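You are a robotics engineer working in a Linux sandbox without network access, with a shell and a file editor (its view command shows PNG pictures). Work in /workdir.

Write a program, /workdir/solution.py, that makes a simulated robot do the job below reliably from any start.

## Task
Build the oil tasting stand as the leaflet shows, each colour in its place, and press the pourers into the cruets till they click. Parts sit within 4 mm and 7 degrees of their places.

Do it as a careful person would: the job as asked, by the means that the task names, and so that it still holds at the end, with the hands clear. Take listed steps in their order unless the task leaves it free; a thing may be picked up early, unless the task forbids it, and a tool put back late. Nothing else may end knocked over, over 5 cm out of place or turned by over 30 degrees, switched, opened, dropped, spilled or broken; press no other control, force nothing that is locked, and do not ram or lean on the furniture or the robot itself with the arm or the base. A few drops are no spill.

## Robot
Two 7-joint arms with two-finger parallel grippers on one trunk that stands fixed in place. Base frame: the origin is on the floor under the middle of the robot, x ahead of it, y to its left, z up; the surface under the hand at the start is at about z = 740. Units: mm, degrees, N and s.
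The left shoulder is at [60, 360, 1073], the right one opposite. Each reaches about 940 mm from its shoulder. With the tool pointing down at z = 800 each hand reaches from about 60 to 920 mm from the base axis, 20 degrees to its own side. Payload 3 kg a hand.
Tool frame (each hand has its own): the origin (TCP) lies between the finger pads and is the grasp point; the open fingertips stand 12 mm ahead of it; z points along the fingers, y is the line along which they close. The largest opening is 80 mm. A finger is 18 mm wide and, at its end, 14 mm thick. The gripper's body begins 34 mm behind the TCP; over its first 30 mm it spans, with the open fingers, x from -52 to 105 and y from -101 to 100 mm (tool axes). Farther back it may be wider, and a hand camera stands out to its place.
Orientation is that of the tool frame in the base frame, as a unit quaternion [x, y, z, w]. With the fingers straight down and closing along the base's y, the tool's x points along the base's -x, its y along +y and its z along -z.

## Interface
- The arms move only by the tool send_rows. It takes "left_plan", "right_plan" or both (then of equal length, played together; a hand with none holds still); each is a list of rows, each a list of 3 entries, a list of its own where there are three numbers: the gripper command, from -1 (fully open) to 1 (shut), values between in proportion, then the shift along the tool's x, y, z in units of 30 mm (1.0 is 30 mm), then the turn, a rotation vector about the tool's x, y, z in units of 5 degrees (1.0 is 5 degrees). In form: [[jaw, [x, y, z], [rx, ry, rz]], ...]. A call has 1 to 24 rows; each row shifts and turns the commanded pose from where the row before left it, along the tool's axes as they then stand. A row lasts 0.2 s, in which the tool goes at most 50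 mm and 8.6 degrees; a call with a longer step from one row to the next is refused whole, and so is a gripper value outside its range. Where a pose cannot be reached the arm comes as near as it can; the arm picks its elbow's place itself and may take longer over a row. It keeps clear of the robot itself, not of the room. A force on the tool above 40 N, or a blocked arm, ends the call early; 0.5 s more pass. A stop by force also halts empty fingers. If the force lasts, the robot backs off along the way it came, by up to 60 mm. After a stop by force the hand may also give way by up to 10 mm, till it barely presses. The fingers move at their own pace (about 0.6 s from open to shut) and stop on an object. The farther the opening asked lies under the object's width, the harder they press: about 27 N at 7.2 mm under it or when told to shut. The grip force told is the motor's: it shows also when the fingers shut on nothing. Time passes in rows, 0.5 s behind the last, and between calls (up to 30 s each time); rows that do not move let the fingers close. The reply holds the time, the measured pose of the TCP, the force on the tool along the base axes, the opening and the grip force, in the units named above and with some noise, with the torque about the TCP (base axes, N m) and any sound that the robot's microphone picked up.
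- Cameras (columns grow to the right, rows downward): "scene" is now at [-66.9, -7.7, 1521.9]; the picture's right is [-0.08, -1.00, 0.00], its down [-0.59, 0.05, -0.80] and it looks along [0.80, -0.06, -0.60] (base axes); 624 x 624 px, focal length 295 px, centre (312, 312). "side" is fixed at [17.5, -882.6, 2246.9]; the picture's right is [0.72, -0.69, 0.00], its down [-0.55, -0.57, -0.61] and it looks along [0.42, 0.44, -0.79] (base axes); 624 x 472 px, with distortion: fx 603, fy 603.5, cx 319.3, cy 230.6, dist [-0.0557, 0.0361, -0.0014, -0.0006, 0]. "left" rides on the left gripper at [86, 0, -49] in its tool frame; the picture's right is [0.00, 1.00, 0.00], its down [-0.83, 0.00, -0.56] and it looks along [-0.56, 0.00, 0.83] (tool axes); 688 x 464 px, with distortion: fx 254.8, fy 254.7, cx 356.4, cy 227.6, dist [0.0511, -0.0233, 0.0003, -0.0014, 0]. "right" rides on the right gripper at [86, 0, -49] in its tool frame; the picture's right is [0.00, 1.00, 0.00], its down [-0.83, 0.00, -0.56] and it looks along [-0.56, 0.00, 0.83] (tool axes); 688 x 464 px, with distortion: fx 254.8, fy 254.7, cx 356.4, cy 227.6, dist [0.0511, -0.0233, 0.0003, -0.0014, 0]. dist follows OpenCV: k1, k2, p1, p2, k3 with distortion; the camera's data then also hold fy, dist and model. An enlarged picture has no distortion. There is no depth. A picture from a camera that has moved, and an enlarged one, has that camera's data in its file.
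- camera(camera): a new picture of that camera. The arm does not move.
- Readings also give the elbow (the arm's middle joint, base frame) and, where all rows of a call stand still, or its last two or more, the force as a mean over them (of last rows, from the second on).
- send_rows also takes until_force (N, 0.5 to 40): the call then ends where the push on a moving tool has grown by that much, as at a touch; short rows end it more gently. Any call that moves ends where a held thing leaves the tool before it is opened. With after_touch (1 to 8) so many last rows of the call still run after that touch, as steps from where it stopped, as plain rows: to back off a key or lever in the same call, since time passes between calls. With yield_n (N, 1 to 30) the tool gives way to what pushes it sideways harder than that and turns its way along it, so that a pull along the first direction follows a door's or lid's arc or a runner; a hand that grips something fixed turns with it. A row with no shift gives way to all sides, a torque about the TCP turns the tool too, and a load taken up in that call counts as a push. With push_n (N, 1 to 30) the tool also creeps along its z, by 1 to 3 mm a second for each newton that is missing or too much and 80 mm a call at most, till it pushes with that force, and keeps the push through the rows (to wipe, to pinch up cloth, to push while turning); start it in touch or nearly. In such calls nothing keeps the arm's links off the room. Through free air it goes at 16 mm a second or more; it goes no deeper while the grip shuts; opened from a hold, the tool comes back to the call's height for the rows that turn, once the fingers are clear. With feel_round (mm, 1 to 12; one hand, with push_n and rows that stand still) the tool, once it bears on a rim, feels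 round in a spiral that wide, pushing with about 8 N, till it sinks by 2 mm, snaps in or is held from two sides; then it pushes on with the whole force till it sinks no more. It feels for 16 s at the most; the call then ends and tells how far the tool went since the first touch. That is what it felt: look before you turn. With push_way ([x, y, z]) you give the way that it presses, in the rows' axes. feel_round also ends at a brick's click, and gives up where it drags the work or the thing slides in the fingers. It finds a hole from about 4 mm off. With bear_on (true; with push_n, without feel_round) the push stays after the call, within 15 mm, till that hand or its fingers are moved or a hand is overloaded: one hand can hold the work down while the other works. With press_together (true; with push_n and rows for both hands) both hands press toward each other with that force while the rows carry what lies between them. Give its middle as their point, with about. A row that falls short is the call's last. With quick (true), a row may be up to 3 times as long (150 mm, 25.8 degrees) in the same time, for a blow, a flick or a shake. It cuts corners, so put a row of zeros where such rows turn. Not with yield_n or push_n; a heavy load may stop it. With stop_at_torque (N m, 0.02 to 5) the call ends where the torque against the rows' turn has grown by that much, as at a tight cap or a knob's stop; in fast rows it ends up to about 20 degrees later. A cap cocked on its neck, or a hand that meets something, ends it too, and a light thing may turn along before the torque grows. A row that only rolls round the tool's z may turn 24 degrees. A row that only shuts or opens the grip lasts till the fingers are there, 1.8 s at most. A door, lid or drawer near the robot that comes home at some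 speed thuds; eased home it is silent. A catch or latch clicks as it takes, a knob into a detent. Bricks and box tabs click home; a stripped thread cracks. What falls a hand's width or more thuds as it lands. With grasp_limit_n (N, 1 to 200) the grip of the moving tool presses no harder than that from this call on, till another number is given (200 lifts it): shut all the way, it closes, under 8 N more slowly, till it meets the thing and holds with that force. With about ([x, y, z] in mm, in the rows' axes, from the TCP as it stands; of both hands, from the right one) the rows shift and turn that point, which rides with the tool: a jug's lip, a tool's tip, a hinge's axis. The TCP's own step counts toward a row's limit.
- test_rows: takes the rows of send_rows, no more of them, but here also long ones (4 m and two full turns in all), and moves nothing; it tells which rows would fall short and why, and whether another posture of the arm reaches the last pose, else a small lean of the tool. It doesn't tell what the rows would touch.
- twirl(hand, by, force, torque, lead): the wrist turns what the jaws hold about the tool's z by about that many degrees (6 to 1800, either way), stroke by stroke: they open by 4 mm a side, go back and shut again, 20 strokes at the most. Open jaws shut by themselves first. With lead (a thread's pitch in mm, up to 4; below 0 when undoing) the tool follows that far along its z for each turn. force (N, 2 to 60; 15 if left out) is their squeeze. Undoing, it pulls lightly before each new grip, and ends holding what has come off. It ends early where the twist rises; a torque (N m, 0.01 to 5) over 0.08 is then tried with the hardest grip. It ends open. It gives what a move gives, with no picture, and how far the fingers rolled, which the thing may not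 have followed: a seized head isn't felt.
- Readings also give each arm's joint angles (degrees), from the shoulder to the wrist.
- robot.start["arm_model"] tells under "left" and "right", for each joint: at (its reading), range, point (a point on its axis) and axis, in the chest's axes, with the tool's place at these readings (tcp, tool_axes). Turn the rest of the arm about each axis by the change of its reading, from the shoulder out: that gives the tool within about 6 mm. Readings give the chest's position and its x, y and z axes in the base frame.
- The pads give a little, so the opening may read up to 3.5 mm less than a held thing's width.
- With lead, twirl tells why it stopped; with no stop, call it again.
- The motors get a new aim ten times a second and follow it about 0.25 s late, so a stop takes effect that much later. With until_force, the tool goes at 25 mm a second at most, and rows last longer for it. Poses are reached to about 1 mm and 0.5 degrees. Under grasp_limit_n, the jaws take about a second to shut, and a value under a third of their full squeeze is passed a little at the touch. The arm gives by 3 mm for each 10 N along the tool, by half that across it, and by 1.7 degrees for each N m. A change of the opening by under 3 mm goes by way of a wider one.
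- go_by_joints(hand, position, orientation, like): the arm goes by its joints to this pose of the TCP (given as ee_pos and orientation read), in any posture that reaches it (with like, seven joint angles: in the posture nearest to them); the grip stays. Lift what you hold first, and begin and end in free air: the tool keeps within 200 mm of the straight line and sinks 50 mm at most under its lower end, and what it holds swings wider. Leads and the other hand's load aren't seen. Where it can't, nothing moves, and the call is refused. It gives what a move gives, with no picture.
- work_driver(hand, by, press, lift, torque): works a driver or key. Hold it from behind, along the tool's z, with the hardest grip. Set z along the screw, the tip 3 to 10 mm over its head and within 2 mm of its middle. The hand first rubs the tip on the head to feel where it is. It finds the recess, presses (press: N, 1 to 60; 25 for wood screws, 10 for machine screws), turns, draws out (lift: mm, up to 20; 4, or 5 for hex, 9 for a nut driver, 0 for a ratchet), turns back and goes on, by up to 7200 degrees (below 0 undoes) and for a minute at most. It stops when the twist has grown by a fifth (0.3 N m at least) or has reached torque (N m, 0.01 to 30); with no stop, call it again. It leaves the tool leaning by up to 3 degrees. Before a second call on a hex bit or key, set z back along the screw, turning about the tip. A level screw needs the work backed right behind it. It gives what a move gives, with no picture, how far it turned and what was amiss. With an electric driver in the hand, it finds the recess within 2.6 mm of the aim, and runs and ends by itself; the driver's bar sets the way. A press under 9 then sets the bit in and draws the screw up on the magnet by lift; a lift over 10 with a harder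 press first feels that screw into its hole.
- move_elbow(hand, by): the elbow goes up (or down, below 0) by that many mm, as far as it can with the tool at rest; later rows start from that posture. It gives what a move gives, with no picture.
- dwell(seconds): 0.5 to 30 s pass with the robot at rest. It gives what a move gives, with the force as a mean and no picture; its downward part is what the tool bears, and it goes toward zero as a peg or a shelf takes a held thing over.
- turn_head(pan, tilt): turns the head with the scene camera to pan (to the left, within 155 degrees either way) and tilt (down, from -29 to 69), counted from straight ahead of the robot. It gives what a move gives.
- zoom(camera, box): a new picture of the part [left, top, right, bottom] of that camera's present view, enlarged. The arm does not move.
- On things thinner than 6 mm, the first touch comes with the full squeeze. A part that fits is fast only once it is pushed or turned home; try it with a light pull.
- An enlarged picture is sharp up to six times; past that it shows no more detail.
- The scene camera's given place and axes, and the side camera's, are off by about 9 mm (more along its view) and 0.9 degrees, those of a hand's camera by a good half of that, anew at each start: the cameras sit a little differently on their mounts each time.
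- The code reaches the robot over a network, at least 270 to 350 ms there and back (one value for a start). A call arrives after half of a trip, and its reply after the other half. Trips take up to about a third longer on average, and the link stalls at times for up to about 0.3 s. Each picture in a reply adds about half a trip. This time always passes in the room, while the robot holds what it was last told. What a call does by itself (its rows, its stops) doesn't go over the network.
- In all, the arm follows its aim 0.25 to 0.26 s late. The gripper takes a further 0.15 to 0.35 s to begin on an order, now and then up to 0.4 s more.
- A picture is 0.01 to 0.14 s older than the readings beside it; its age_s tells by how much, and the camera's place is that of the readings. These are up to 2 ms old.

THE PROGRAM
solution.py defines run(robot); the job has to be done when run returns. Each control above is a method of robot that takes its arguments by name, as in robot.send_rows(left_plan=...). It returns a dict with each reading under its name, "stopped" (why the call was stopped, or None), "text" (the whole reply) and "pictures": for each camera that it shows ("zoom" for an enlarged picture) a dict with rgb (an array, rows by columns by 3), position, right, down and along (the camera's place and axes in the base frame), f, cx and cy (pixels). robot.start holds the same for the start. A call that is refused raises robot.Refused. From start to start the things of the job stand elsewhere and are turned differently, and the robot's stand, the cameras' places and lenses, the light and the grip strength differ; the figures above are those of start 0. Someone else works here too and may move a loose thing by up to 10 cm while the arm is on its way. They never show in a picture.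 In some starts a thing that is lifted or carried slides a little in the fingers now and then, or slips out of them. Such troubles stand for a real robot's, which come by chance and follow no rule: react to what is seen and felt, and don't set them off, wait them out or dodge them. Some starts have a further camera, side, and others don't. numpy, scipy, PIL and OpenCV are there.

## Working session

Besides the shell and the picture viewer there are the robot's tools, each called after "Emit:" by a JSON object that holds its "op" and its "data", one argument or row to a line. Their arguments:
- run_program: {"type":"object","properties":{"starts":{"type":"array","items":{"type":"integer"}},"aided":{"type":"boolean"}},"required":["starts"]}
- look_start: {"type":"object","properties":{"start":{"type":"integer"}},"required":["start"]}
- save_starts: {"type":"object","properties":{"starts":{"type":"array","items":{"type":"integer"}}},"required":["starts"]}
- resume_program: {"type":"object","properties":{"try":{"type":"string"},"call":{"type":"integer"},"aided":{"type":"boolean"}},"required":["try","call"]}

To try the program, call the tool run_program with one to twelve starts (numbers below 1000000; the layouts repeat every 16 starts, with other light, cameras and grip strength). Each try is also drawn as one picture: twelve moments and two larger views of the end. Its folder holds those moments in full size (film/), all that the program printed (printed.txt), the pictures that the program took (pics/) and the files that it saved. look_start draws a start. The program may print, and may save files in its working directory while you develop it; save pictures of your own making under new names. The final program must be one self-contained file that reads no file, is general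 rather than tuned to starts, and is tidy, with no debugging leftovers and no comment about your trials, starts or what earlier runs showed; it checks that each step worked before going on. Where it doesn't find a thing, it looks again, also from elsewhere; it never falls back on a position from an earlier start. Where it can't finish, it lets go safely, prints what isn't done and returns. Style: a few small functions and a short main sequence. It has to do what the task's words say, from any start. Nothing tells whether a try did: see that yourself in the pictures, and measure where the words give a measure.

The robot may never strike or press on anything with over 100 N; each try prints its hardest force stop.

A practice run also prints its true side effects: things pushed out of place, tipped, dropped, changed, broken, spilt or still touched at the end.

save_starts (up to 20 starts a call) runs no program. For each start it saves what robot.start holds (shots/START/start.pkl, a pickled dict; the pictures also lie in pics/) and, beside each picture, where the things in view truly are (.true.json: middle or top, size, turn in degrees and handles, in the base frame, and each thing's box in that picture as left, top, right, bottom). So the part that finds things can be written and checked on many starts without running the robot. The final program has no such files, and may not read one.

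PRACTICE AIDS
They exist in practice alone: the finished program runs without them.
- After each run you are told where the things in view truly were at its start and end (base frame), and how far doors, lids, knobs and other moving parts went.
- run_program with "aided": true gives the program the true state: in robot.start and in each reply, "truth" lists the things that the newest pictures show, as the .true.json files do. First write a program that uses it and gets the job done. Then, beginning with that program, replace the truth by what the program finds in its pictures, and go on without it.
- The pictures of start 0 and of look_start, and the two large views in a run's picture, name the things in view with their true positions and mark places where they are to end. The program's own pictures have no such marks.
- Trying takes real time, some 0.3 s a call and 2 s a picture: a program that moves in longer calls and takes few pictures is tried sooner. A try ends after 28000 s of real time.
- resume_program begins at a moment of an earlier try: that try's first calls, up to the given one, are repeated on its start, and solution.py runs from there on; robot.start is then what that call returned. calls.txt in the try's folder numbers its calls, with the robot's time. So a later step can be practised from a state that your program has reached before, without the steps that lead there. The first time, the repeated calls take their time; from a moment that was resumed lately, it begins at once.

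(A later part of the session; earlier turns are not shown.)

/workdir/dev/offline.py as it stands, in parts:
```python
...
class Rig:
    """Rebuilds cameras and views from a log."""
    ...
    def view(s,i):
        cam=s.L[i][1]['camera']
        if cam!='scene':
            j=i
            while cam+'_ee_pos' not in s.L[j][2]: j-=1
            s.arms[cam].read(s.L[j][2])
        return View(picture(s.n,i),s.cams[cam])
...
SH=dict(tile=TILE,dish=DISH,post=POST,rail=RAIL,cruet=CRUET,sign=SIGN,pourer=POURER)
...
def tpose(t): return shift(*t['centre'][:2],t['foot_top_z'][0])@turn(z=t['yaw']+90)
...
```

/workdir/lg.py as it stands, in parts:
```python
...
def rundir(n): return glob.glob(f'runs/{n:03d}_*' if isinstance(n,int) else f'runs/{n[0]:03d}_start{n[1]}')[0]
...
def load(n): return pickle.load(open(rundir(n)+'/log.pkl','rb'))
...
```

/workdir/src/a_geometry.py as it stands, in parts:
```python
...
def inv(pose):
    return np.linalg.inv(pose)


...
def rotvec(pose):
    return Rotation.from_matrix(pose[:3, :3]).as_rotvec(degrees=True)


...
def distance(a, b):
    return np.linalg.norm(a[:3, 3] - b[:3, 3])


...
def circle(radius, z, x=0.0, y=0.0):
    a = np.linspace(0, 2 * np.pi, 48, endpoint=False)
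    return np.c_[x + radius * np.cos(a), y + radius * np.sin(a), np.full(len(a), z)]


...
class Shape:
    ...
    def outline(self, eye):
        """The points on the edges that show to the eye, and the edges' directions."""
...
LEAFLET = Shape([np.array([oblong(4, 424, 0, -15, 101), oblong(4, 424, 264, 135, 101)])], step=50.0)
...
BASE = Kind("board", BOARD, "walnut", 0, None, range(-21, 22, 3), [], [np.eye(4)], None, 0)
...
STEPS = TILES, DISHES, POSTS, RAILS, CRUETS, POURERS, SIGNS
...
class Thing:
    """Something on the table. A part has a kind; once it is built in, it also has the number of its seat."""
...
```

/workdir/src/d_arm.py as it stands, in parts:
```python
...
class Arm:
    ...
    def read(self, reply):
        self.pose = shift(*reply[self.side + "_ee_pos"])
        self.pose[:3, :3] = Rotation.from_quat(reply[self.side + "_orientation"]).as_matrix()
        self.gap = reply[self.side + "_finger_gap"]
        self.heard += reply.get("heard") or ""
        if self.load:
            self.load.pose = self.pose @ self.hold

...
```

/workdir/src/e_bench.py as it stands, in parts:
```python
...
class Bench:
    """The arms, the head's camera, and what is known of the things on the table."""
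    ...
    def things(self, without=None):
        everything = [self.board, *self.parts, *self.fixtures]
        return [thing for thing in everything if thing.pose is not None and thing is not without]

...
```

Emit:
{"op": "run_program", "data": {
  "starts": [0,17,35,52],
  "aided": true
}}

```text
start 0: the program ran to its end; ended at 1168 s after 504 calls; force stops 0; side effects: none; picture: runs/010_start0/film.png
truly, at the start (base frame, mm): oak post middle [848.0, 141.0, 782.0], turned -98.0 degrees; oak post middle [883.0, -281.0, 782.0], turned -118.0 degrees; cruet rail middle [883.0, -76.0, 757.0], turned -92.0 degrees; lemon oil cruet middle [827.0, 255.0, 797.0], turned -85.0 degrees; dipping dish middle [695.0, -300.0, 755.0], turned -79.0 degrees; lemon tile middle [740.0, -465.0, 765.0], turned -90.0 degrees; basil oil cruet middle [668.0, 295.0, 797.0], turned -106.0 degrees; dipping dish middle [572.0, -210.0, 755.0], turned -115.0 degrees; basil tile middle [640.0, -465.0, 765.0], turned -90.0 degrees; chilli oil cruet middle [836.0, 407.0, 797.0], turned -83.0 degrees; dipping dish middle [766.0, -381.0, 755.0], turned -80.0 degrees; chilli tile middle [790.0, -465.0, 765.0], turned -90.0 degrees; garlic oil cruet middle [766.0, 386.0, 797.0], turned -90.0 degrees; dipping dish middle [609.0, -314.0, 755.0], turned -100.0 degrees; garlic tile middle [690.0, -465.0, 765.0], turned -90.0 degrees; tasting sign middle [865.0, -385.0, 855.0], turned -90.0 degrees
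truly, at the end (base frame, mm): oak post middle [758.0, 107.0, 793.0], turned -90.0 degrees; oak post middle [758.0, -205.0, 793.0], turned -90.0 degrees; cruet rail middle [760.0, -49.0, 821.0], turned -90.0 degrees; lemon oil cruet middle [760.0, 55.0, 821.0], turned -99.0 degrees; dipping dish middle [686.0, 53.0, 765.0], turned -50.0 degrees; lemon tile middle [641.0, 53.0, 770.0], turned -90.0 degrees; basil oil cruet middle [760.0, -16.0, 821.0], turned -122.0 degrees; dipping dish middle [687.0, -15.0, 765.0], turned -85.0 degrees; basil tile middle [640.0, -16.0, 770.0], turned -90.0 degrees; chilli oil cruet middle [759.0, -83.0, 821.0], turned -118.0 degrees; dipping dish middle [686.0, -83.0, 765.0], turned 9.0 degrees; chilli tile middle [640.0, -83.0, 770.0], turned -90.0 degrees; garlic oil cruet middle [760.0, -149.0, 821.0], turned -136.0 degrees; dipping dish middle [686.0, -152.0, 765.0], turned -104.0 degrees; garlic tile middle [640.0, -151.0, 770.0], turned -90.0 degrees; tasting sign middle [865.0, -385.0, 855.0], turned -90.0 degrees
Trouble: the fingers met something on their way down to the red dish.
Trouble: no rail can be found and reached.
Trouble: no rail can be found and reached.
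Trouble: the oak sign is not where it was.
Trouble: the oak sign is not where it was.
Trouble: the oak sign is not where it was.
Giving up: the oak sign is not where it was.
Not done: oak sign.
calls 505 robot time 1167.7 cpu 212

start 17: the program ran to its end; ended at 609 s after 206 calls; force stops 0; side effects: none; picture: runs/010_start17/film.png
truly, at the start (base frame, mm): oak post middle [850.0, 166.0, 782.0], turned -103.0 degrees; oak post middle [878.0, -246.0, 782.0], turned -80.0 degrees; cruet rail middle [884.0, -43.0, 757.0], turned -90.0 degrees; lemon oil cruet middle [845.0, 260.0, 797.0], turned -126.0 degrees; dipping dish middle [725.0, -288.0, 755.0], turned -111.0 degrees; lemon tile middle [740.0, -465.0, 765.0], turned -90.0 degrees; basil oil cruet middle [678.0, 304.0, 797.0], turned -60.0 degrees; dipping dish middle [622.0, -293.0, 755.0], turned -72.0 degrees; basil tile middle [640.0, -465.0, 765.0], turned -90.0 degrees; chilli oil cruet middle [833.0, 365.0, 797.0], turned -77.0 degrees; dipping dish middle [727.0, -380.0, 755.0], turned -89.0 degrees; chilli tile middle [790.0, -465.0, 765.0], turned -90.0 degrees; garlic oil cruet middle [712.0, 412.0, 797.0], turned -67.0 degrees; dipping dish middle [639.0, -378.0, 755.0], turned -104.0 degrees; garlic tile middle [690.0, -465.0, 765.0], turned -90.0 degrees; tasting sign middle [865.0, -385.0, 855.0], turned -90.0 degrees
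truly, at the end (base frame, mm): oak post middle [850.0, 166.0, 782.0], turned -103.0 degrees; oak post middle [878.0, -246.0, 782.0], turned -80.0 degrees; cruet rail middle [884.0, -43.0, 757.0], turned -90.0 degrees; lemon oil cruet middle [845.0, 260.0, 797.0], turned -126.0 degrees; dipping dish middle [725.0, -288.0, 755.0], turned -111.0 degrees; lemon tile middle [638.0, 52.0, 770.0], turned -90.0 degrees; basil oil cruet middle [678.0, 304.0, 797.0], turned -60.0 degrees; dipping dish middle [622.0, -293.0, 755.0], turned -72.0 degrees; basil tile middle [638.0, -16.0, 770.0], turned -90.0 degrees; chilli oil cruet middle [833.0, 365.0, 797.0], turned -77.0 degrees; dipping dish middle [727.0, -380.0, 755.0], turned -89.0 degrees; chilli tile middle [638.0, -84.0, 770.0], turned -90.0 degrees; garlic oil cruet middle [712.0, 412.0, 797.0], turned -67.0 degrees; dipping dish middle [639.0, -378.0, 755.0], turned -104.0 degrees; garlic tile middle [638.0, -152.0, 770.0], turned -90.0 degrees; tasting sign middle [865.0, -385.0, 855.0], turned -90.0 degrees
Trouble: the red tile is no longer in the fingers.
Trouble: no tile can be found and reached.
Trouble: no tile can be found and reached.
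Giving up: no tile can be found and reached.
Not done: red tile, yellow dish, green dish, red dish, blue dish, oak post, oak post, oak rail, yellow cruet, green cruet, red cruet, blue cruet, steel pourer, steel pourer, steel pourer, steel pourer, oak sign.
calls 207 robot time 608.4 cpu 236

start 35: the program ran to its end; ended at 659 s after 249 calls; force stops 0; side effects: none; picture: runs/010_start35/film.png
truly, at the start (base frame, mm): oak post middle [837.0, 213.0, 782.0], turned -115.0 degrees; oak post middle [893.0, -275.0, 782.0], turned -108.0 degrees; cruet rail middle [892.0, -49.0, 757.0], turned -89.0 degrees; lemon oil cruet middle [921.0, 269.0, 797.0], turned -117.0 degrees; dipping dish middle [750.0, -303.0, 755.0], turned -61.0 degrees; lemon tile middle [740.0, -465.0, 765.0], turned -90.0 degrees; basil oil cruet middle [757.0, 285.0, 797.0], turned -103.0 degrees; dipping dish middle [662.0, -292.0, 755.0], turned -119.0 degrees; basil tile middle [640.0, -465.0, 765.0], turned -90.0 degrees; chilli oil cruet middle [833.0, 324.0, 797.0], turned -104.0 degrees; dipping dish middle [732.0, -397.0, 755.0], turned -112.0 degrees; chilli tile middle [790.0, -465.0, 765.0], turned -90.0 degrees; garlic oil cruet middle [674.0, 300.0, 797.0], turned -129.0 degrees; dipping dish middle [574.0, -385.0, 755.0], turned -119.0 degrees; garlic tile middle [690.0, -465.0, 765.0], turned -90.0 degrees; tasting sign middle [865.0, -385.0, 855.0], turned -90.0 degrees
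truly, at the end (base frame, mm): oak post middle [758.0, 109.0, 792.0], turned -90.0 degrees; oak post middle [757.0, -203.0, 792.0], turned -90.0 degrees; cruet rail middle [892.0, -49.0, 757.0], turned -89.0 degrees; lemon oil cruet middle [921.0, 269.0, 797.0], turned -117.0 degrees; dipping dish middle [688.0, 56.0, 765.0], turned -31.0 degrees; lemon tile middle [641.0, 56.0, 770.0], turned -90.0 degrees; basil oil cruet middle [757.0, 285.0, 797.0], turned -103.0 degrees; dipping dish middle [688.0, -13.0, 765.0], turned -88.0 degrees; basil tile middle [641.0, -13.0, 770.0], turned -90.0 degrees; chilli oil cruet middle [833.0, 324.0, 797.0], turned -104.0 degrees; dipping dish middle [688.0, -81.0, 765.0], turned -8.0 degrees; chilli tile middle [641.0, -80.0, 770.0], turned -90.0 degrees; garlic oil cruet middle [674.0, 300.0, 797.0], turned -129.0 degrees; dipping dish middle [688.0, -149.0, 765.0], turned -104.0 degrees; garlic tile middle [641.0, -148.0, 770.0], turned -90.0 degrees; tasting sign middle [865.0, -385.0, 855.0], turned -90.0 degrees
Trouble: the fingers did not close on the oak post.
Trouble: no rail can be found and reached.
Trouble: no rail can be found and reached.
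Trouble: no rail can be found and reached.
Giving up: no rail can be found and reached.
Not done: oak rail, yellow cruet, green cruet, red cruet, blue cruet, steel pourer, steel pourer, steel pourer, steel pourer, oak sign.
calls 250 robot time 659.1 cpu 182

start 52: the program ran to its end; ended at 730 s after 322 calls; force stops 0; side effects: none; picture: runs/010_start52/film.png
truly, at the start (base frame, mm): oak post middle [900.0, 145.0, 782.0], turned -70.0 degrees; oak post middle [820.0, -312.0, 782.0], turned -100.0 degrees; cruet rail middle [869.0, -70.0, 757.0], turned -92.0 degrees; lemon oil cruet middle [901.0, 247.0, 797.0], turned -76.0 degrees; dipping dish middle [725.0, -281.0, 755.0], turned -53.0 degrees; lemon tile middle [740.0, -465.0, 765.0], turned -90.0 degrees; basil oil cruet middle [831.0, 283.0, 797.0], turned -75.0 degrees; dipping dish middle [557.0, -252.0, 755.0], turned -91.0 degrees; basil tile middle [640.0, -465.0, 765.0], turned -90.0 degrees; chilli oil cruet middle [749.0, 284.0, 797.0], turned -101.0 degrees; dipping dish middle [707.0, -380.0, 755.0], turned -79.0 degrees; chilli tile middle [790.0, -465.0, 765.0], turned -90.0 degrees; garlic oil cruet middle [758.0, 385.0, 797.0], turned -97.0 degrees; dipping dish middle [579.0, -370.0, 755.0], turned -100.0 degrees; garlic tile middle [690.0, -465.0, 765.0], turned -90.0 degrees; tasting sign middle [865.0, -385.0, 855.0], turned -90.0 degrees
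truly, at the end (base frame, mm): oak post middle [756.0, 105.0, 792.0], turned -90.0 degrees; oak post middle [755.0, -207.0, 792.0], turned -90.0 degrees; cruet rail middle [756.0, -51.0, 821.0], turned -90.0 degrees; lemon oil cruet middle [901.0, 247.0, 797.0], turned -76.0 degrees; dipping dish middle [686.0, 52.0, 765.0], turned 23.0 degrees; lemon tile middle [639.0, 52.0, 770.0], turned -90.0 degrees; basil oil cruet middle [831.0, 283.0, 797.0], turned -75.0 degrees; dipping dish middle [686.0, -16.0, 765.0], turned -60.0 degrees; basil tile middle [639.0, -16.0, 770.0], turned -90.0 degrees; chilli oil cruet middle [749.0, 284.0, 797.0], turned -101.0 degrees; dipping dish middle [686.0, -84.0, 765.0], turned -19.0 degrees; chilli tile middle [640.0, -84.0, 770.0], turned -90.0 degrees; garlic oil cruet middle [764.0, 386.0, 797.0], turned -97.0 degrees; dipping dish middle [686.0, -151.0, 765.0], turned -85.0 degrees; garlic tile middle [640.0, -152.0, 770.0], turned -90.0 degrees; tasting sign middle [865.0, -385.0, 855.0], turned -90.0 degrees
Trouble: the blue cruet is not where it was.
Trouble: the blue cruet does not go in.
Trouble: the blue cruet does not go in.
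Giving up: the blue cruet does not go in.
Not done: yellow cruet, green cruet, red cruet, blue cruet, steel pourer, steel pourer, steel pourer, steel pourer, oak sign.
calls 323 robot time 730.4 cpu 129
```

```bash
cd /workdir && cat > dev/notes.py <<'E'
from offline import *
import functools
def LOG(*a): pass
@functools.lru_cache(16)
def notes(n): return pickle.load(open(rundir(n)+'/notes.pkl','rb'))
KINDS={k.name:k for k in STEPS+(BASE,)}
def true_of(n,e):
    L=load(n); c=e['call']; kind=e['name'].split()[-1]; ref=e['pose'] if e['pose'] is not None else e['expected']
    if kind not in SH or kind=='pourer' or ref is None or L[c][0]!='zoom': return None
    T=[t for t in L[c][2].get('truth',[]) if t['name'].endswith(kind)]
    return min(T,key=lambda t:distance(tpose(t),ref),default=None)
def f(a,d=1): return '('+' '.join(f'{x:.{d}f}' for x in np.ravel(a))+')'
def line(n,e):
    s=f"{e['call']} {e['tag']} {e['name']} {f(e['value'],2) if np.any(e['value']) else ''}"
    if e['pose'] is not None:
        s+=' d'+f((e['pose']-e['expected'])[:3,3])+' r'+f(rotvec(e['pose']@inv(e['expected']))) if e['expected'] is not None else f(e['pose'][:3,3],0)
    t=true_of(n,e) if e['tag'] in('pre','hold','after','nb') else None
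    if t and e['pose'] is not None: s+=' vsT'+f((e['pose']-tpose(t))[:3,3])+(f" tilt{t['tilt']}" if t['tilt'] else '')
    return s+' '+' '.join(str(m) for m in e['more'])
def tell(n,a=0,b=9999,tags=None,name=''):
    for e in notes(n):
        if a<=e['call']<=b and (tags is None and e['tag']!='nb' or tags and e['tag'] in tags) and name in e['name']: print(line(n,e))
def restore(n,e):
    """A Bench as it was at a note, and the rig to rebuild views."""
    r=Rig(n); st=e['state']; b=Bench.__new__(Bench); b.arms=list(r.arms.values()); b.head=r.cams['scene']; b.table,b.colours=st['table'],st['colours']
    for k,c in r.cams.items(): c.error,c.white=st['cams'][k]
    th=[Thing(KINDS[k].shape,p,c,KINDS[k],s) if isinstance(k,str) else Thing(KINDS[k[0]].rack if k else LEAFLET,p) for k,c,p,s in st['things']]
    b.board,b.parts,b.fixtures=th[0],th[1:21],th[21:]
    j=e['call']
    while 'left_ee_pos' not in r.L[j][2]: j-=1
    for a in b.arms:
        a.read(r.L[j][2])
        if a.side in st['loads']: a.load,a.hold=b.parts[st['loads'][a.side][0]],st['loads'][a.side][1]
    b.rig=r; return b
def note_at(n,call,tag=None): return [e for e in notes(n) if e['call']==call and tag in(None,e['tag'])][-1]
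def overlay(n,call,tag=None):
    b=restore(n,note_at(n,call,tag)); v=b.rig.view(call); im=(v.rgb*170).clip(0,255).astype(np.uint8)[:,:,::-1].copy()
    for t in b.things():
        if t.kind:
            for p in v.outline(t.shape,t.pose,b.things(t))[1]: cv2.circle(im,tuple((p*16).round().astype(int).tolist()),14,(255,0,255),-1,cv2.LINE_AA,4)
    return im
if __name__=='__main__': exec(sys.argv[1])
E
export OMP_NUM_THREADS=1 OPENBLAS_NUM_THREADS=1; python3 dev/notes.py "tell((10,0))" | cut -c1-150
```

```text
38 plan blue tile (0.77)(689 -466 743) right (0, 0, 19) 0 [ -0. -25.  -0.] 0
41 pre blue tile (0.75) d(1.8 0.5 0.0) r(0.0 0.0 -1.0) vsT(1.0 -0.3 -2.1) 
43 down blue tile  d(1.4 -2.2 -0.7) r(0.0 0.3 -0.1) 
48 hold blue tile (0.85 0.85) d(-1.0 0.4 -0.1) r(0.2 0.7 -0.0) vsT(1.4 -0.0 -1.7) tilt1 
48 host walnut board (0.89) d(0.3 0.3 0.0) r(0.0 0.0 -0.0) 
51 aim blue tile  d(0.9 0.3 15.9) r(-0.1 0.1 0.0) 
52 lowered blue tile  d(0.3 0.8 0.5) r(-0.1 0.1 0.0) 
55 after blue tile (0.81) d(1.0 0.7 0.0) r(0.0 0.0 -0.3) vsT(1.8 0.4 -2.1) 
55 plan red tile (5.28)(790 -466 743) right (0, 0, 26) 0 [ -0. -30.  -0.] 0
58 pre red tile (0.73) d(0.8 0.4 0.0) r(0.0 0.0 -0.4) vsT(0.8 -0.3 -2.1) 
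60 down red tile  d(-0.1 0.8 -0.1) r(0.1 -0.3 -0.2) 
66 hold red tile (0.86 0.86) d(-0.2 0.1 0.6) r(-0.1 0.9 0.5) vsT(0.7 -0.5 -1.2) 
66 host walnut board (0.87) d(-0.1 0.0 0.0) r(0.0 0.0 -0.0) 
69 aim red tile  d(-0.0 -0.1 16.9) r(-0.4 0.0 0.3) 
70 lowered red tile  d(0.2 0.4 0.5) r(-0.4 0.0 0.3) 
73 after red tile (0.83) d(-0.1 0.7 0.0) r(0.0 0.0 0.8) vsT(0.9 0.4 -2.1) 
73 plan green tile (5.41)(641 -465 743) right (0, 0, 26) 0 [ -0. -30.  -0.] 0
76 pre green tile (0.72) d(0.0 -0.2 0.0) r(0.0 0.0 -0.4) vsT(1.0 -0.3 -2.1) 
78 down green tile  d(-1.6 2.2 -1.4) r(-0.2 -0.1 0.2) 
83 hold green tile (0.83 0.84) d(-0.5 -0.2 0.7) r(-0.3 0.9 0.0) vsT(1.3 -0.3 -1.6) 
83 host walnut board (0.87) d(-0.3 -0.0 0.0) r(0.0 0.0 -0.0) 
86 aim green tile  d(0.4 -0.4 17.8) r(-0.2 0.2 -0.0) 
87 lowered green tile  d(-0.5 0.7 0.7) r(-0.1 0.2 0.0) 
90 after green tile (0.81) d(-0.2 0.0 0.0) r(0.0 0.0 0.0) vsT(0.8 -0.3 -2.1) 
90 plan yellow tile (4.96)(741 -465 743) right (0, 0, 26) 0 [ -0. -30.  -0.] 0
93 pre yellow tile (0.72) d(0.1 -0.4 0.0) r(0.0 0.0 -0.4) vsT(0.9 -0.4 -2.1) 
95 down yellow tile  d(-0.1 -0.2 -0.1) r(-0.0 -0.0 0.0) 
100 hold yellow tile (0.83 0.83) d(-0.2 0.0 0.9) r(-0.1 0.8 0.1) vsT(0.7 -0.1 -1.1) 
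100 host walnut board (0.85) d(-0.3 0.1 0.0) r(0.0 0.0 0.0) 
103 aim yellow tile  d(0.1 0.9 17.3) r(-0.2 0.3 -0.1) 
104 lowered yellow tile  d(0.4 0.5 0.5) r(-0.1 0.3 -0.0) 
107 after yellow tile (0.80) d(0.5 0.9 0.0) r(0.0 0.0 -0.0) vsT(0.6 0.6 -2.1) 
107 plan blue dish (0.40)(609 -314 738) right (0, 0, 17) 0 [ -0. -25.  -0.] 0
110 pre blue dish (0.73) d(0.8 0.6 0.0) r(0.0 0.0 0.0) vsT(0.5 0.4 -2.1) 
112 down blue dish  d(-0.6 2.0 0.2) r(0.3 -0.1 -0.3) 
117 hold blue dish (0.80 0.80) d(-0.4 -0.1 -0.4) r(-0.3 0.3 0.0) vsT(0.4 -0.3 -2.3) tilt1 
117 host walnut board (0.83) d(0.7 0.1 0.0) r(0.0 0.0 0.1) 
121 aim blue dish  d(-0.2 -0.5 15.8) r(-0.2 0.1 -0.3) 
122 lowered blue dish  d(-0.3 -0.4 8.5) r(-0.2 0.1 -0.3) 
123 yield blue dish  d(-1.5 0.2 5.3) r(-0.3 -0.8 0.3) 
126 hold blue dish (0.57 0.71) d(3.0 -0.6 0.4) r(-1.2 -8.1 -0.0) vsT(1.6 -0.7 1.1) tilt8 
126 host walnut board (0.76) d(0.2 -0.2 0.0) r(0.0 0.0 0.0) 
128 hold blue dish (0.73 0.73) d(0.3 -0.3 -0.1) r(-0.1 0.0 -0.0) vsT(-0.2 -0.3 -1.6) tilt1 
128 host walnut board (0.85) d(0.1 -0.0 0.0) r(0.0 0.0 -0.0) 
131 aim blue dish  d(-0.4 0.3 17.4) r(0.0 0.1 -0.2) 
132 lowered blue dish  d(-0.2 0.0 8.3) r(0.0 0.1 -0.2) 
133 yield blue dish  d(-2.3 -0.4 2.4) r(-0.1 0.0 -0.1) 
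136 after blue dish (0.80) d(-0.4 -0.1 0.0) r(0.0 0.0 -0.0) vsT(-0.2 0.3 -2.1) 
136 plan red dish (3.39)(767 -380 738) right (0, 0, 17) 0 [ -4. -15. -30.] 60
139 pre red dish (0.75) d(-1.2 -0.5 0.0) r(0.0 0.0 0.0) vsT(-0.0 0.1 -2.1) 
141 down red dish  d(0.7 1.4 15.0) r(0.1 0.1 -0.2) 
141 trouble None  the fingers met something on their way down to the red dish
156 plan red dish (4.19)(768 -383 738) right (0, 0, 17) 0 [-10. -18. -59.] 90
159 pre red dish (0.74) d(-1.3 2.4 0.0) r(0.0 0.0 0.0) vsT(0.4 0.2 -2.1) 
161 down red dish  d(-0.8 0.7 1.3) r(-0.0 0.2 -0.1) 
166 hold red dish (0.83 0.83) d(0.5 -0.5 -0.0) r(-0.0 0.2 0.0) vsT(-0.1 -0.7 -1.8) 
166 host walnut board (0.73) d(0.0 0.3 0.0) r(0.0 0.0 0.0) 
169 aim red dish  d(0.7 -1.5 17.0) r(0.0 0.0 0.3) 
170 lowered red dish  d(-0.3 -1.7 8.9) r(-0.1 0.1 0.2) 
171 yield red dish  d(-0.1 -1.7 8.5) r(-0.4 -0.7 0.3) 
174 hold red dish (0.83 0.83) d(0.1 -0.0 0.1) r(-0.0 -0.0 0.0) vsT(0.8 -1.0 -1.7) 
174 host walnut board (0.71) d(0.2 -0.2 0.0) r(0.0 0.0 0.0) 
177 aim red dish  d(0.6 0.1 16.2) r(0.1 0.1 -0.2) 
178 lowered red dish  d(-0.8 -0.1 -0.2) r(0.1 0.1 -0.2) 
181 after red dish (0.80) d(-0.8 0.4 0.0) r(0.0 0.0 0.0) vsT(0.8 -0.1 -2.1) 
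181 plan green dish (2.85)(574 -211 738) right (0, 0, 17) 0 [ -0. -10.  -0.] 30
184 pre green dish (0.67) d(-2.3 0.2 0.0) r(0.0 0.0 0.0) vsT(-0.3 -0.3 -2.1) 
186 down green dish  d(0.2 0.5 -0.4) r(-0.4 -0.4 0.2) 
190 hold green dish (0.69 0.69) d(-0.4 -0.6 0.0) r(-0.0 0.4 0.0) vsT(-0.8 -0.5 -1.7) tilt1 
190 host walnut board (0.68) d(-0.5 0.1 0.0) r(0.0 0.0 -0.1) 
193 aim green dish  d(-0.2 -0.1 17.8) r(0.1 0.1 0.2) 
194 lowered green dish  d(0.5 0.6 12.1) r(0.1 0.2 0.2) 
195 felt green dish  d(0.2 0.1 0.1) r(-0.0 -0.3 0.0) 
198 after green dish (0.77) d(0.7 0.4 0.0) r(0.0 0.0 -0.0) vsT(-0.1 -0.0 -2.1) 
198 plan yellow dish (3.17)(789 -314 738) right (0, 0, 17) 0 [ -0. -20.  -0.] 30
201 pre yellow dish (0.72) d(-0.6 -1.8 0.0) r(0.0 0.0 0.0) vsT(0.6 -0.1 -2.1) 
203 down yellow dish  d(-1.9 0.5 0.7) r(0.1 0.1 -0.1) 
209 hold yellow dish (0.81 0.81) d(-0.2 -1.0 0.1) r(-0.4 0.2 -0.0) vsT(0.1 -0.9 -2.2) 
209 host walnut board (0.73) d(0.4 0.8 0.0) r(0.0 0.0 -0.1) 
212 aim yellow dish  d(-0.5 -0.0 16.6) r(0.0 0.2 0.3) 
213 lowered yellow dish  d(-0.7 0.1 0.2) r(-0.1 0.1 0.1) 
216 after yellow dish (0.82) d(-0.3 0.3 0.0) r(0.0 0.0 -0.0) vsT(0.5 -0.2 -2.1) 
216 plan oak post (1.37)(885 -283 738) right (0, 0, 42) 0 [ -0. -45.  -0.] 0
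219 pre oak post (0.69) d(-1.5 2.1 0.0) r(0.0 0.0 -0.7) vsT(0.6 0.6 -2.1) 
221 down oak post  d(-1.1 0.1 0.7) r(0.2 0.1 0.2) 
225 hold oak post (0.78 0.78) d(0.4 0.5 0.5) r(0.2 0.0 -0.4) vsT(1.4 0.5 -0.5) tilt1 
225 host walnut board (0.81) d(1.9 0.5 0.0) r(0.0 0.0 0.1) 
228 aim oak post  d(-0.9 -0.1 16.5) r(0.1 0.1 -0.0) 
229 lowered oak post  d(-0.8 0.4 0.7) r(0.1 0.1 -0.0) 
232 after oak post (0.83) d(-0.8 -0.4 0.0) r(0.0 0.0 0.1) vsT(0.6 0.2 -2.1) 
232 plan oak post (5.46)(851 141 738) left (0, 0, 67) 0 [  8. -29.  29.] 0
236 pre oak post (0.57) d(-3.7 0.6 0.0) r(0.0 0.0 2.0) vsT(-0.4 0.6 -2.1) 
238 down oak post  d(0.6 -0.6 1.3) r(-0.2 -0.1 -0.1) 
243 hold oak post (0.54 0.54) d(0.5 0.6 -0.7) r(0.2 -0.7 -1.3) vsT(-0.0 0.4 -2.8) 
243 host walnut board (0.61) d(-2.2 0.4 0.0) r(0.0 0.0 -0.0) 
246 aim oak post  d(0.3 -0.5 17.4) r(-0.0 -0.3 -0.1) 
247 lowered oak post  d(1.6 -0.7 13.3) r(-0.0 -0.3 -0.1) 
248 felt oak post  d(3.6 -0.3 13.0) r(0.6 -0.4 -0.4) 
251 hold oak post (0.30 0.42) d(-10.1 -4.6 -12.1) r(-2.9 6.6 4.7) vsT(-12.4 -5.7 -14.0) tilt3 
251 host walnut board (0.59) d(0.3 -0.1 0.0) r(0.0 0.0 0.0) 
253 hold oak post (0.41 0.52) d(12.9 4.7 4.0) r(3.0 -7.7 3.9) vsT(6.9 3.2 -10.3) tilt10 
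253 host walnut board (0.74) d(0.1 -0.1 0.0) r(0.0 0.0 -0.1) 
255 hold oak post (0.59 0.63) d(0.7 0.3 1.0) r(-0.2 -0.4 1.1) vsT(0.3 0.2 -11.7) tilt1 
255 host walnut board (0.76) d(0.0 -0.1 0.0) r(0.0 0.0 0.1) 
258 aim oak post  d(0.1 -0.1 16.5) r(0.2 -0.1 0.2) 
259 lowered oak post  d(-0.9 -0.4 2.7) r(-0.3 0.1 0.1) 
260 yield oak post  d(-0.7 -0.3 -9.5) r(0.1 0.1 0.1) 
263 after oak post (0.62) d(0.3 -0.1 0.0) r(0.0 0.0 0.2) vsT(1.2 -0.4 -2.1) 
263 plan oak rail (5.72)(884 -77 750) right (0, 0, 1) 0 [ -0. -35.  -0.] 0
268 pre oak rail (0.54) d(5.8 137.4 0.0) r(0.0 0.0 0.0) vsT(7.2 136.3 -2.1) 
268 trouble None  no rail can be found and reached
281 plan oak rail (5.72)(884 -77 750) right (0, 0, 1) 0 [ -0. -35.  -0.] 0
283 pre oak rail (0.53) d(5.9 137.2 0.0) r(0.0 0.0 -0.0) vsT(7.2 136.1 -2.1) 
283 trouble None  no rail can be found and reached
296 plan oak rail (5.72)(884 -77 750) right (0, 0, 1) 0 [ -0. -35.  -0.] 0
299 pre oak rail (0.59) d(-0.5 1.2 0.0) r(0.0 0.0 -0.0) vsT(0.8 0.1 -2.1) 
302 down oak rail  d(-0.8 -0.9 0.2) r(-0.1 -0.1 0.0) 
306 hold oak rail (0.75 0.75) d(3.6 0.1 0.3) r(0.0 -1.1 -0.2) vsT(1.4 0.2 -0.1) tilt1 
306 host walnut board (0.72) d(1.2 -0.3 0.0) r(0.0 0.0 0.0) 
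309 aim oak rail  d(-0.2 -0.5 22.7) r(-0.2 -0.0 0.1) 
310 lowered oak rail  d(0.8 0.8 2.6) r(-0.2 -0.0 0.1) 
311 yield oak rail  d(0.5 0.8 2.3) r(-0.1 -0.2 0.1) 
314 after oak rail (0.39) d(-0.5 0.5 0.0) r(0.0 0.0 -0.1) vsT(-0.1 -0.0 -4.1) 
314 plan blue cruet (0.51)(769 386 738) left (0, 0, 97) 0 [  5. -35.  15.] -45
319 pre blue cruet (0.51) d(-3.0 0.8 0.0) r(0.0 0.0 0.0) vsT(0.2 0.7 -2.1) 
321 down blue cruet  d(2.8 -0.7 -1.9) r(0.1 0.0 -0.0) 
327 hold blue cruet (0.57 0.55) d(-1.3 -0.2 -0.8) r(-0.3 0.3 -0.0) vsT(-0.9 -0.1 -2.6) tilt1 
327 host oak rail (0.50) d(1.9 1.6 0.0) r(0.0 0.0 0.3) 
330 aim blue cruet  d(-0.5 0.4 62.6) r(-0.1 0.1 0.1) 
332 lowered blue cruet  d(1.2 0.1 -0.4) r(-0.2 0.1 0.0) 
335 after blue cruet (0.63) d(1.9 0.1 0.0) r(0.0 0.0 0.0) vsT(0.0 -0.2 -2.1) 
335 plan red cruet (0.29)(841 413 738) left (0, 0, 97) 0 [  3. -25.  15.] -30
338 pre red cruet (0.43) d(-3.9 -6.7 0.0) r(0.0 0.0 0.0) vsT(0.8 -0.3 -2.1) 
338 plan red cruet (0.30)(837 407 738) left (0, 0, 97) 0 [  3. -25.  15.] -30
340 pre red cruet (0.44) d(0.1 -0.2 0.0) r(0.0 0.0 0.0) vsT(0.9 -0.6 -2.1) 
342 down red cruet  d(-0.0 -0.0 -0.4) r(-0.1 0.2 0.3) 
348 hold red cruet (0.35 0.54) d(0.5 0.3 -3.0) r(0.5 1.4 -0.0) vsT(-1.2 1.2 -1.5) 
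348 host oak rail (0.38) d(2.5 -0.1 0.0) r(0.0 0.0 0.1) 
351 aim red cruet  d(0.1 -0.6 63.6) r(0.3 -0.1 0.0) 
353 lowered red cruet  d(0.7 -0.3 0.4) r(0.4 -0.1 -0.1) 
356 after red cruet (0.61) d(0.4 -1.3 0.0) r(0.0 0.0 -0.0) vsT(0.1 0.2 -2.1) tilt1 
356 plan green cruet (0.27)(671 295 738) left (0, 0, 97) 0 [ -0. -25.  -0.] -15
359 pre green cruet (0.49) d(-2.2 -0.1 0.0) r(0.0 0.0 0.0) vsT(0.7 0.4 -2.1) 
361 down green cruet  d(1.0 1.0 1.1) r(-0.0 0.0 0.2) 
366 hold green cruet (0.47 0.49) d(-1.4 1.0 -0.8) r(0.8 1.7 -0.0) vsT(-1.9 1.5 -0.7) tilt1 
366 host oak rail (0.40) d(0.4 -0.9 0.0) r(0.0 0.0 -0.1) 
369 aim green cruet  d(-0.2 -0.2 62.3) r(-0.4 0.4 -0.4) 
371 lowered green cruet  d(-0.0 -1.5 1.4) r(-0.5 0.0 -0.4) 
374 after green cruet (0.63) d(-0.5 -1.7 0.0) r(0.0 0.0 0.0) vsT(0.6 -0.1 -2.1) 
374 plan yellow cruet (0.20)(830 254 738) left (0, 0, 97) 0 [ -0. -25.  -0.] -15
377 pre yellow cruet (0.47) d(-2.7 0.5 0.0) r(0.0 0.0 0.0) vsT(0.7 -0.1 -2.1) 
379 down yellow cruet  d(1.3 -1.4 1.0) r(-0.1 -0.2 0.1) 
384 hold yellow cruet (0.53 0.53) d(0.8 -0.2 -2.1) r(-0.3 -0.4 -0.0) vsT(2.0 -0.5 -1.0) tilt1 
384 host oak rail (0.50) d(0.3 -0.1 0.0) r(0.0 0.0 -0.2) 
387 aim yellow cruet  d(0.0 0.6 62.8) r(-0.2 -0.2 0.2) 
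389 lowered yellow cruet  d(0.9 1.0 0.7) r(0.2 0.2 0.0) 
392 after yellow cruet (0.63) d(-0.7 0.9 0.0) r(0.0 0.0 -0.0) vsT(0.7 -0.6 -2.1) tilt1 
392 plan steel pourer (3.41)(612 191 756) right (0, 0, 3) 0 [  7. -24.  30.] 15
396 pre steel pourer (0.61) d(-1.2 -1.3 0.0) r(0.0 0.0 0.0) 
398 down steel pourer  d(-0.4 0.5 -1.6) r(0.2 0.1 -0.0) 
403 hold steel pourer (0.71 0.70) d(0.7 -0.3 0.9) r(0.1 -0.0 -0.0) 
403 host blue cruet (0.56) d(0.7 -0.3 0.0) r(0.0 0.0 0.0) 
406 aim steel pourer  d(0.3 -0.4 15.5) r(0.0 -0.1 -0.4) 
407 lowered steel pourer  d(1.0 -0.2 1.9) r(0.0 -0.1 -0.4) 
408 yield steel pourer  d(1.4 -0.0 1.6) r(0.1 -0.3 -0.3) 
409 pressed steel pourer (10.00) d(1.2 -0.1 1.5) r(0.1 -0.5 -0.3) 
410 pressed steel pourer (18.00) d(1.4 0.1 1.4) r(0.2 -0.7 -0.4) 
413 after steel pourer (0.75) d(0.1 -0.0 0.0) r(0.0 0.0 0.0) 
413 plan steel pourer (3.43)(667 190 756) left (0, 0, 3) 0 [ -0. -25.  -0.] 15
417 pre steel pourer (0.42) d(3.7 -0.0 0.0) r(0.0 0.0 0.0) 
419 down steel pourer  d(-0.5 0.2 0.8) r(0.1 0.0 0.0) 
423 hold steel pourer (0.62 0.63) d(-3.1 1.4 0.7) r(-0.2 -0.5 -0.0) 
423 host red cruet (0.52) d(0.4 0.4 0.0) r(0.0 0.0 -0.0) 
426 aim steel pourer  d(-0.2 0.5 16.6) r(-0.2 0.2 0.2) 
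427 lowered steel pourer  d(0.2 -0.1 0.9) r(-0.3 0.1 0.3) 
430 after steel pourer (0.76) d(-2.0 -1.0 0.0) r(0.0 0.0 0.0) snap
430 plan steel pourer (3.38)(723 190 756) left (0, 0, 3) 0 [ -0. -35.  -0.] 0
432 pre steel pourer (0.53) d(-0.7 0.2 0.0) r(0.0 0.0 0.0) 
434 down steel pourer  d(-0.9 -0.3 -0.3) r(0.2 0.1 -0.3) 
439 hold steel pourer (0.53 0.60) d(1.1 -0.6 0.2) r(0.2 -0.8 -0.0) 
439 host green cruet (0.61) d(-0.2 0.1 0.0) r(0.0 0.0 0.0) 
442 aim steel pourer  d(-0.0 0.4 16.3) r(0.1 -0.0 -0.1) 
443 lowered steel pourer  d(0.9 -0.1 0.5) r(0.2 -0.0 -0.0) 
446 after steel pourer (0.79) d(-0.0 0.2 0.0) r(0.0 0.0 0.0) snap
446 plan steel pourer (6.24)(779 189 756) left (0, 0, 3) 0 [ 3. -5. 60.] -60
449 pre steel pourer (0.39) d(1.2 6.3 0.0) r(0.0 0.0 0.0) 
449 plan steel pourer (5.38)(781 196 756) left (0, 0, 3) 0 [ 5. -9. 60.] -60
452 pre steel pourer (0.41) d(2.0 1.4 0.0) r(0.0 0.0 0.0) 
454 down steel pourer  d(0.9 -0.7 1.1) r(-0.3 -0.0 0.1) 
459 hold steel pourer (0.42 0.59) d(-7.9 2.0 1.3) r(1.6 0.8 0.0) 
459 host yellow cruet (0.54) d(-1.0 0.1 0.0) r(0.0 0.0 -0.0) 
461 hold steel pourer (0.56 0.56) d(0.1 0.4 -0.3) r(0.1 -1.1 -0.0) 
461 host yellow cruet (0.53) d(-0.1 0.0 0.0) r(0.0 0.0 0.0) 
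465 aim steel pourer  d(0.0 -0.5 16.2) r(-0.1 -0.2 0.0) 
466 lowered steel pourer  d(0.9 -0.4 0.9) r(-0.1 -0.2 0.0) 
469 after steel pourer (0.70) d(0.1 0.2 0.0) r(0.0 0.0 0.0) snap
469 plan oak sign (16.34)(865 -386 743) right (0, -10, 190) 3 [ 16.  16. -89.] 0
473 pre oak sign (0.20) d(0.7 -10.4 0.0) r(0.0 0.0 -0.4) vsT(0.5 -11.8 -2.1) 
473 trouble None  the oak sign is not where it was
485 plan oak sign (16.35)(865 -386 743) right (0, -10, 190) 3 [ 16.  16. -89.] 0
488 pre oak sign (0.07) d(-7.3 -12.0 0.0) r(0.0 0.0 -0.4) vsT(-7.4 -13.4 -2.1) 
488 trouble None  the oak sign is not where it was
500 plan oak sign (16.34)(865 -386 743) right (0, -10, 190) 3 [ 16.  16. -89.] 0
502 pre oak sign (0.14) d(-7.5 1.1 0.0) r(0.0 0.0 -25.3) vsT(-7.7 -0.3 -2.1) 
502 trouble None  the oak sign is not where it was
```

```bash
cd /workdir && export OMP_NUM_THREADS=1 OPENBLAS_NUM_THREADS=1; rm -f v/a.png; python3 dev/notes.py "n=(10,0); sheet([overlay(n,c) for c in (243,251,417,449,459,473,348,314,126)],3,.9); calls(n,246,249)"
```

```text
246 send_ {} l n=2 [757.1, 106.4, 849.2] F[-0.3, 0.5, 0.4] g6.9  
247 send_ {'until_force': 5} l n=13 [758.4, 106.2, 845.1] F[-1.0, -0.8, -0.7] g6.9 stopped in row 5 (left hand): the force on the tool changed by as much 
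248 send_ {'push_n': 8, 'feel_round': 3} l n=3 [760.3, 105.8, 844.8] F[-0.71, 0.01, 7.61] g7.2  [[2.0, 0.3, -0.2]]
249 send_ {} l n=3 [759.5, 103.7, 850.2] F[-0.1, 0.1, 0.2] g7.2  
```

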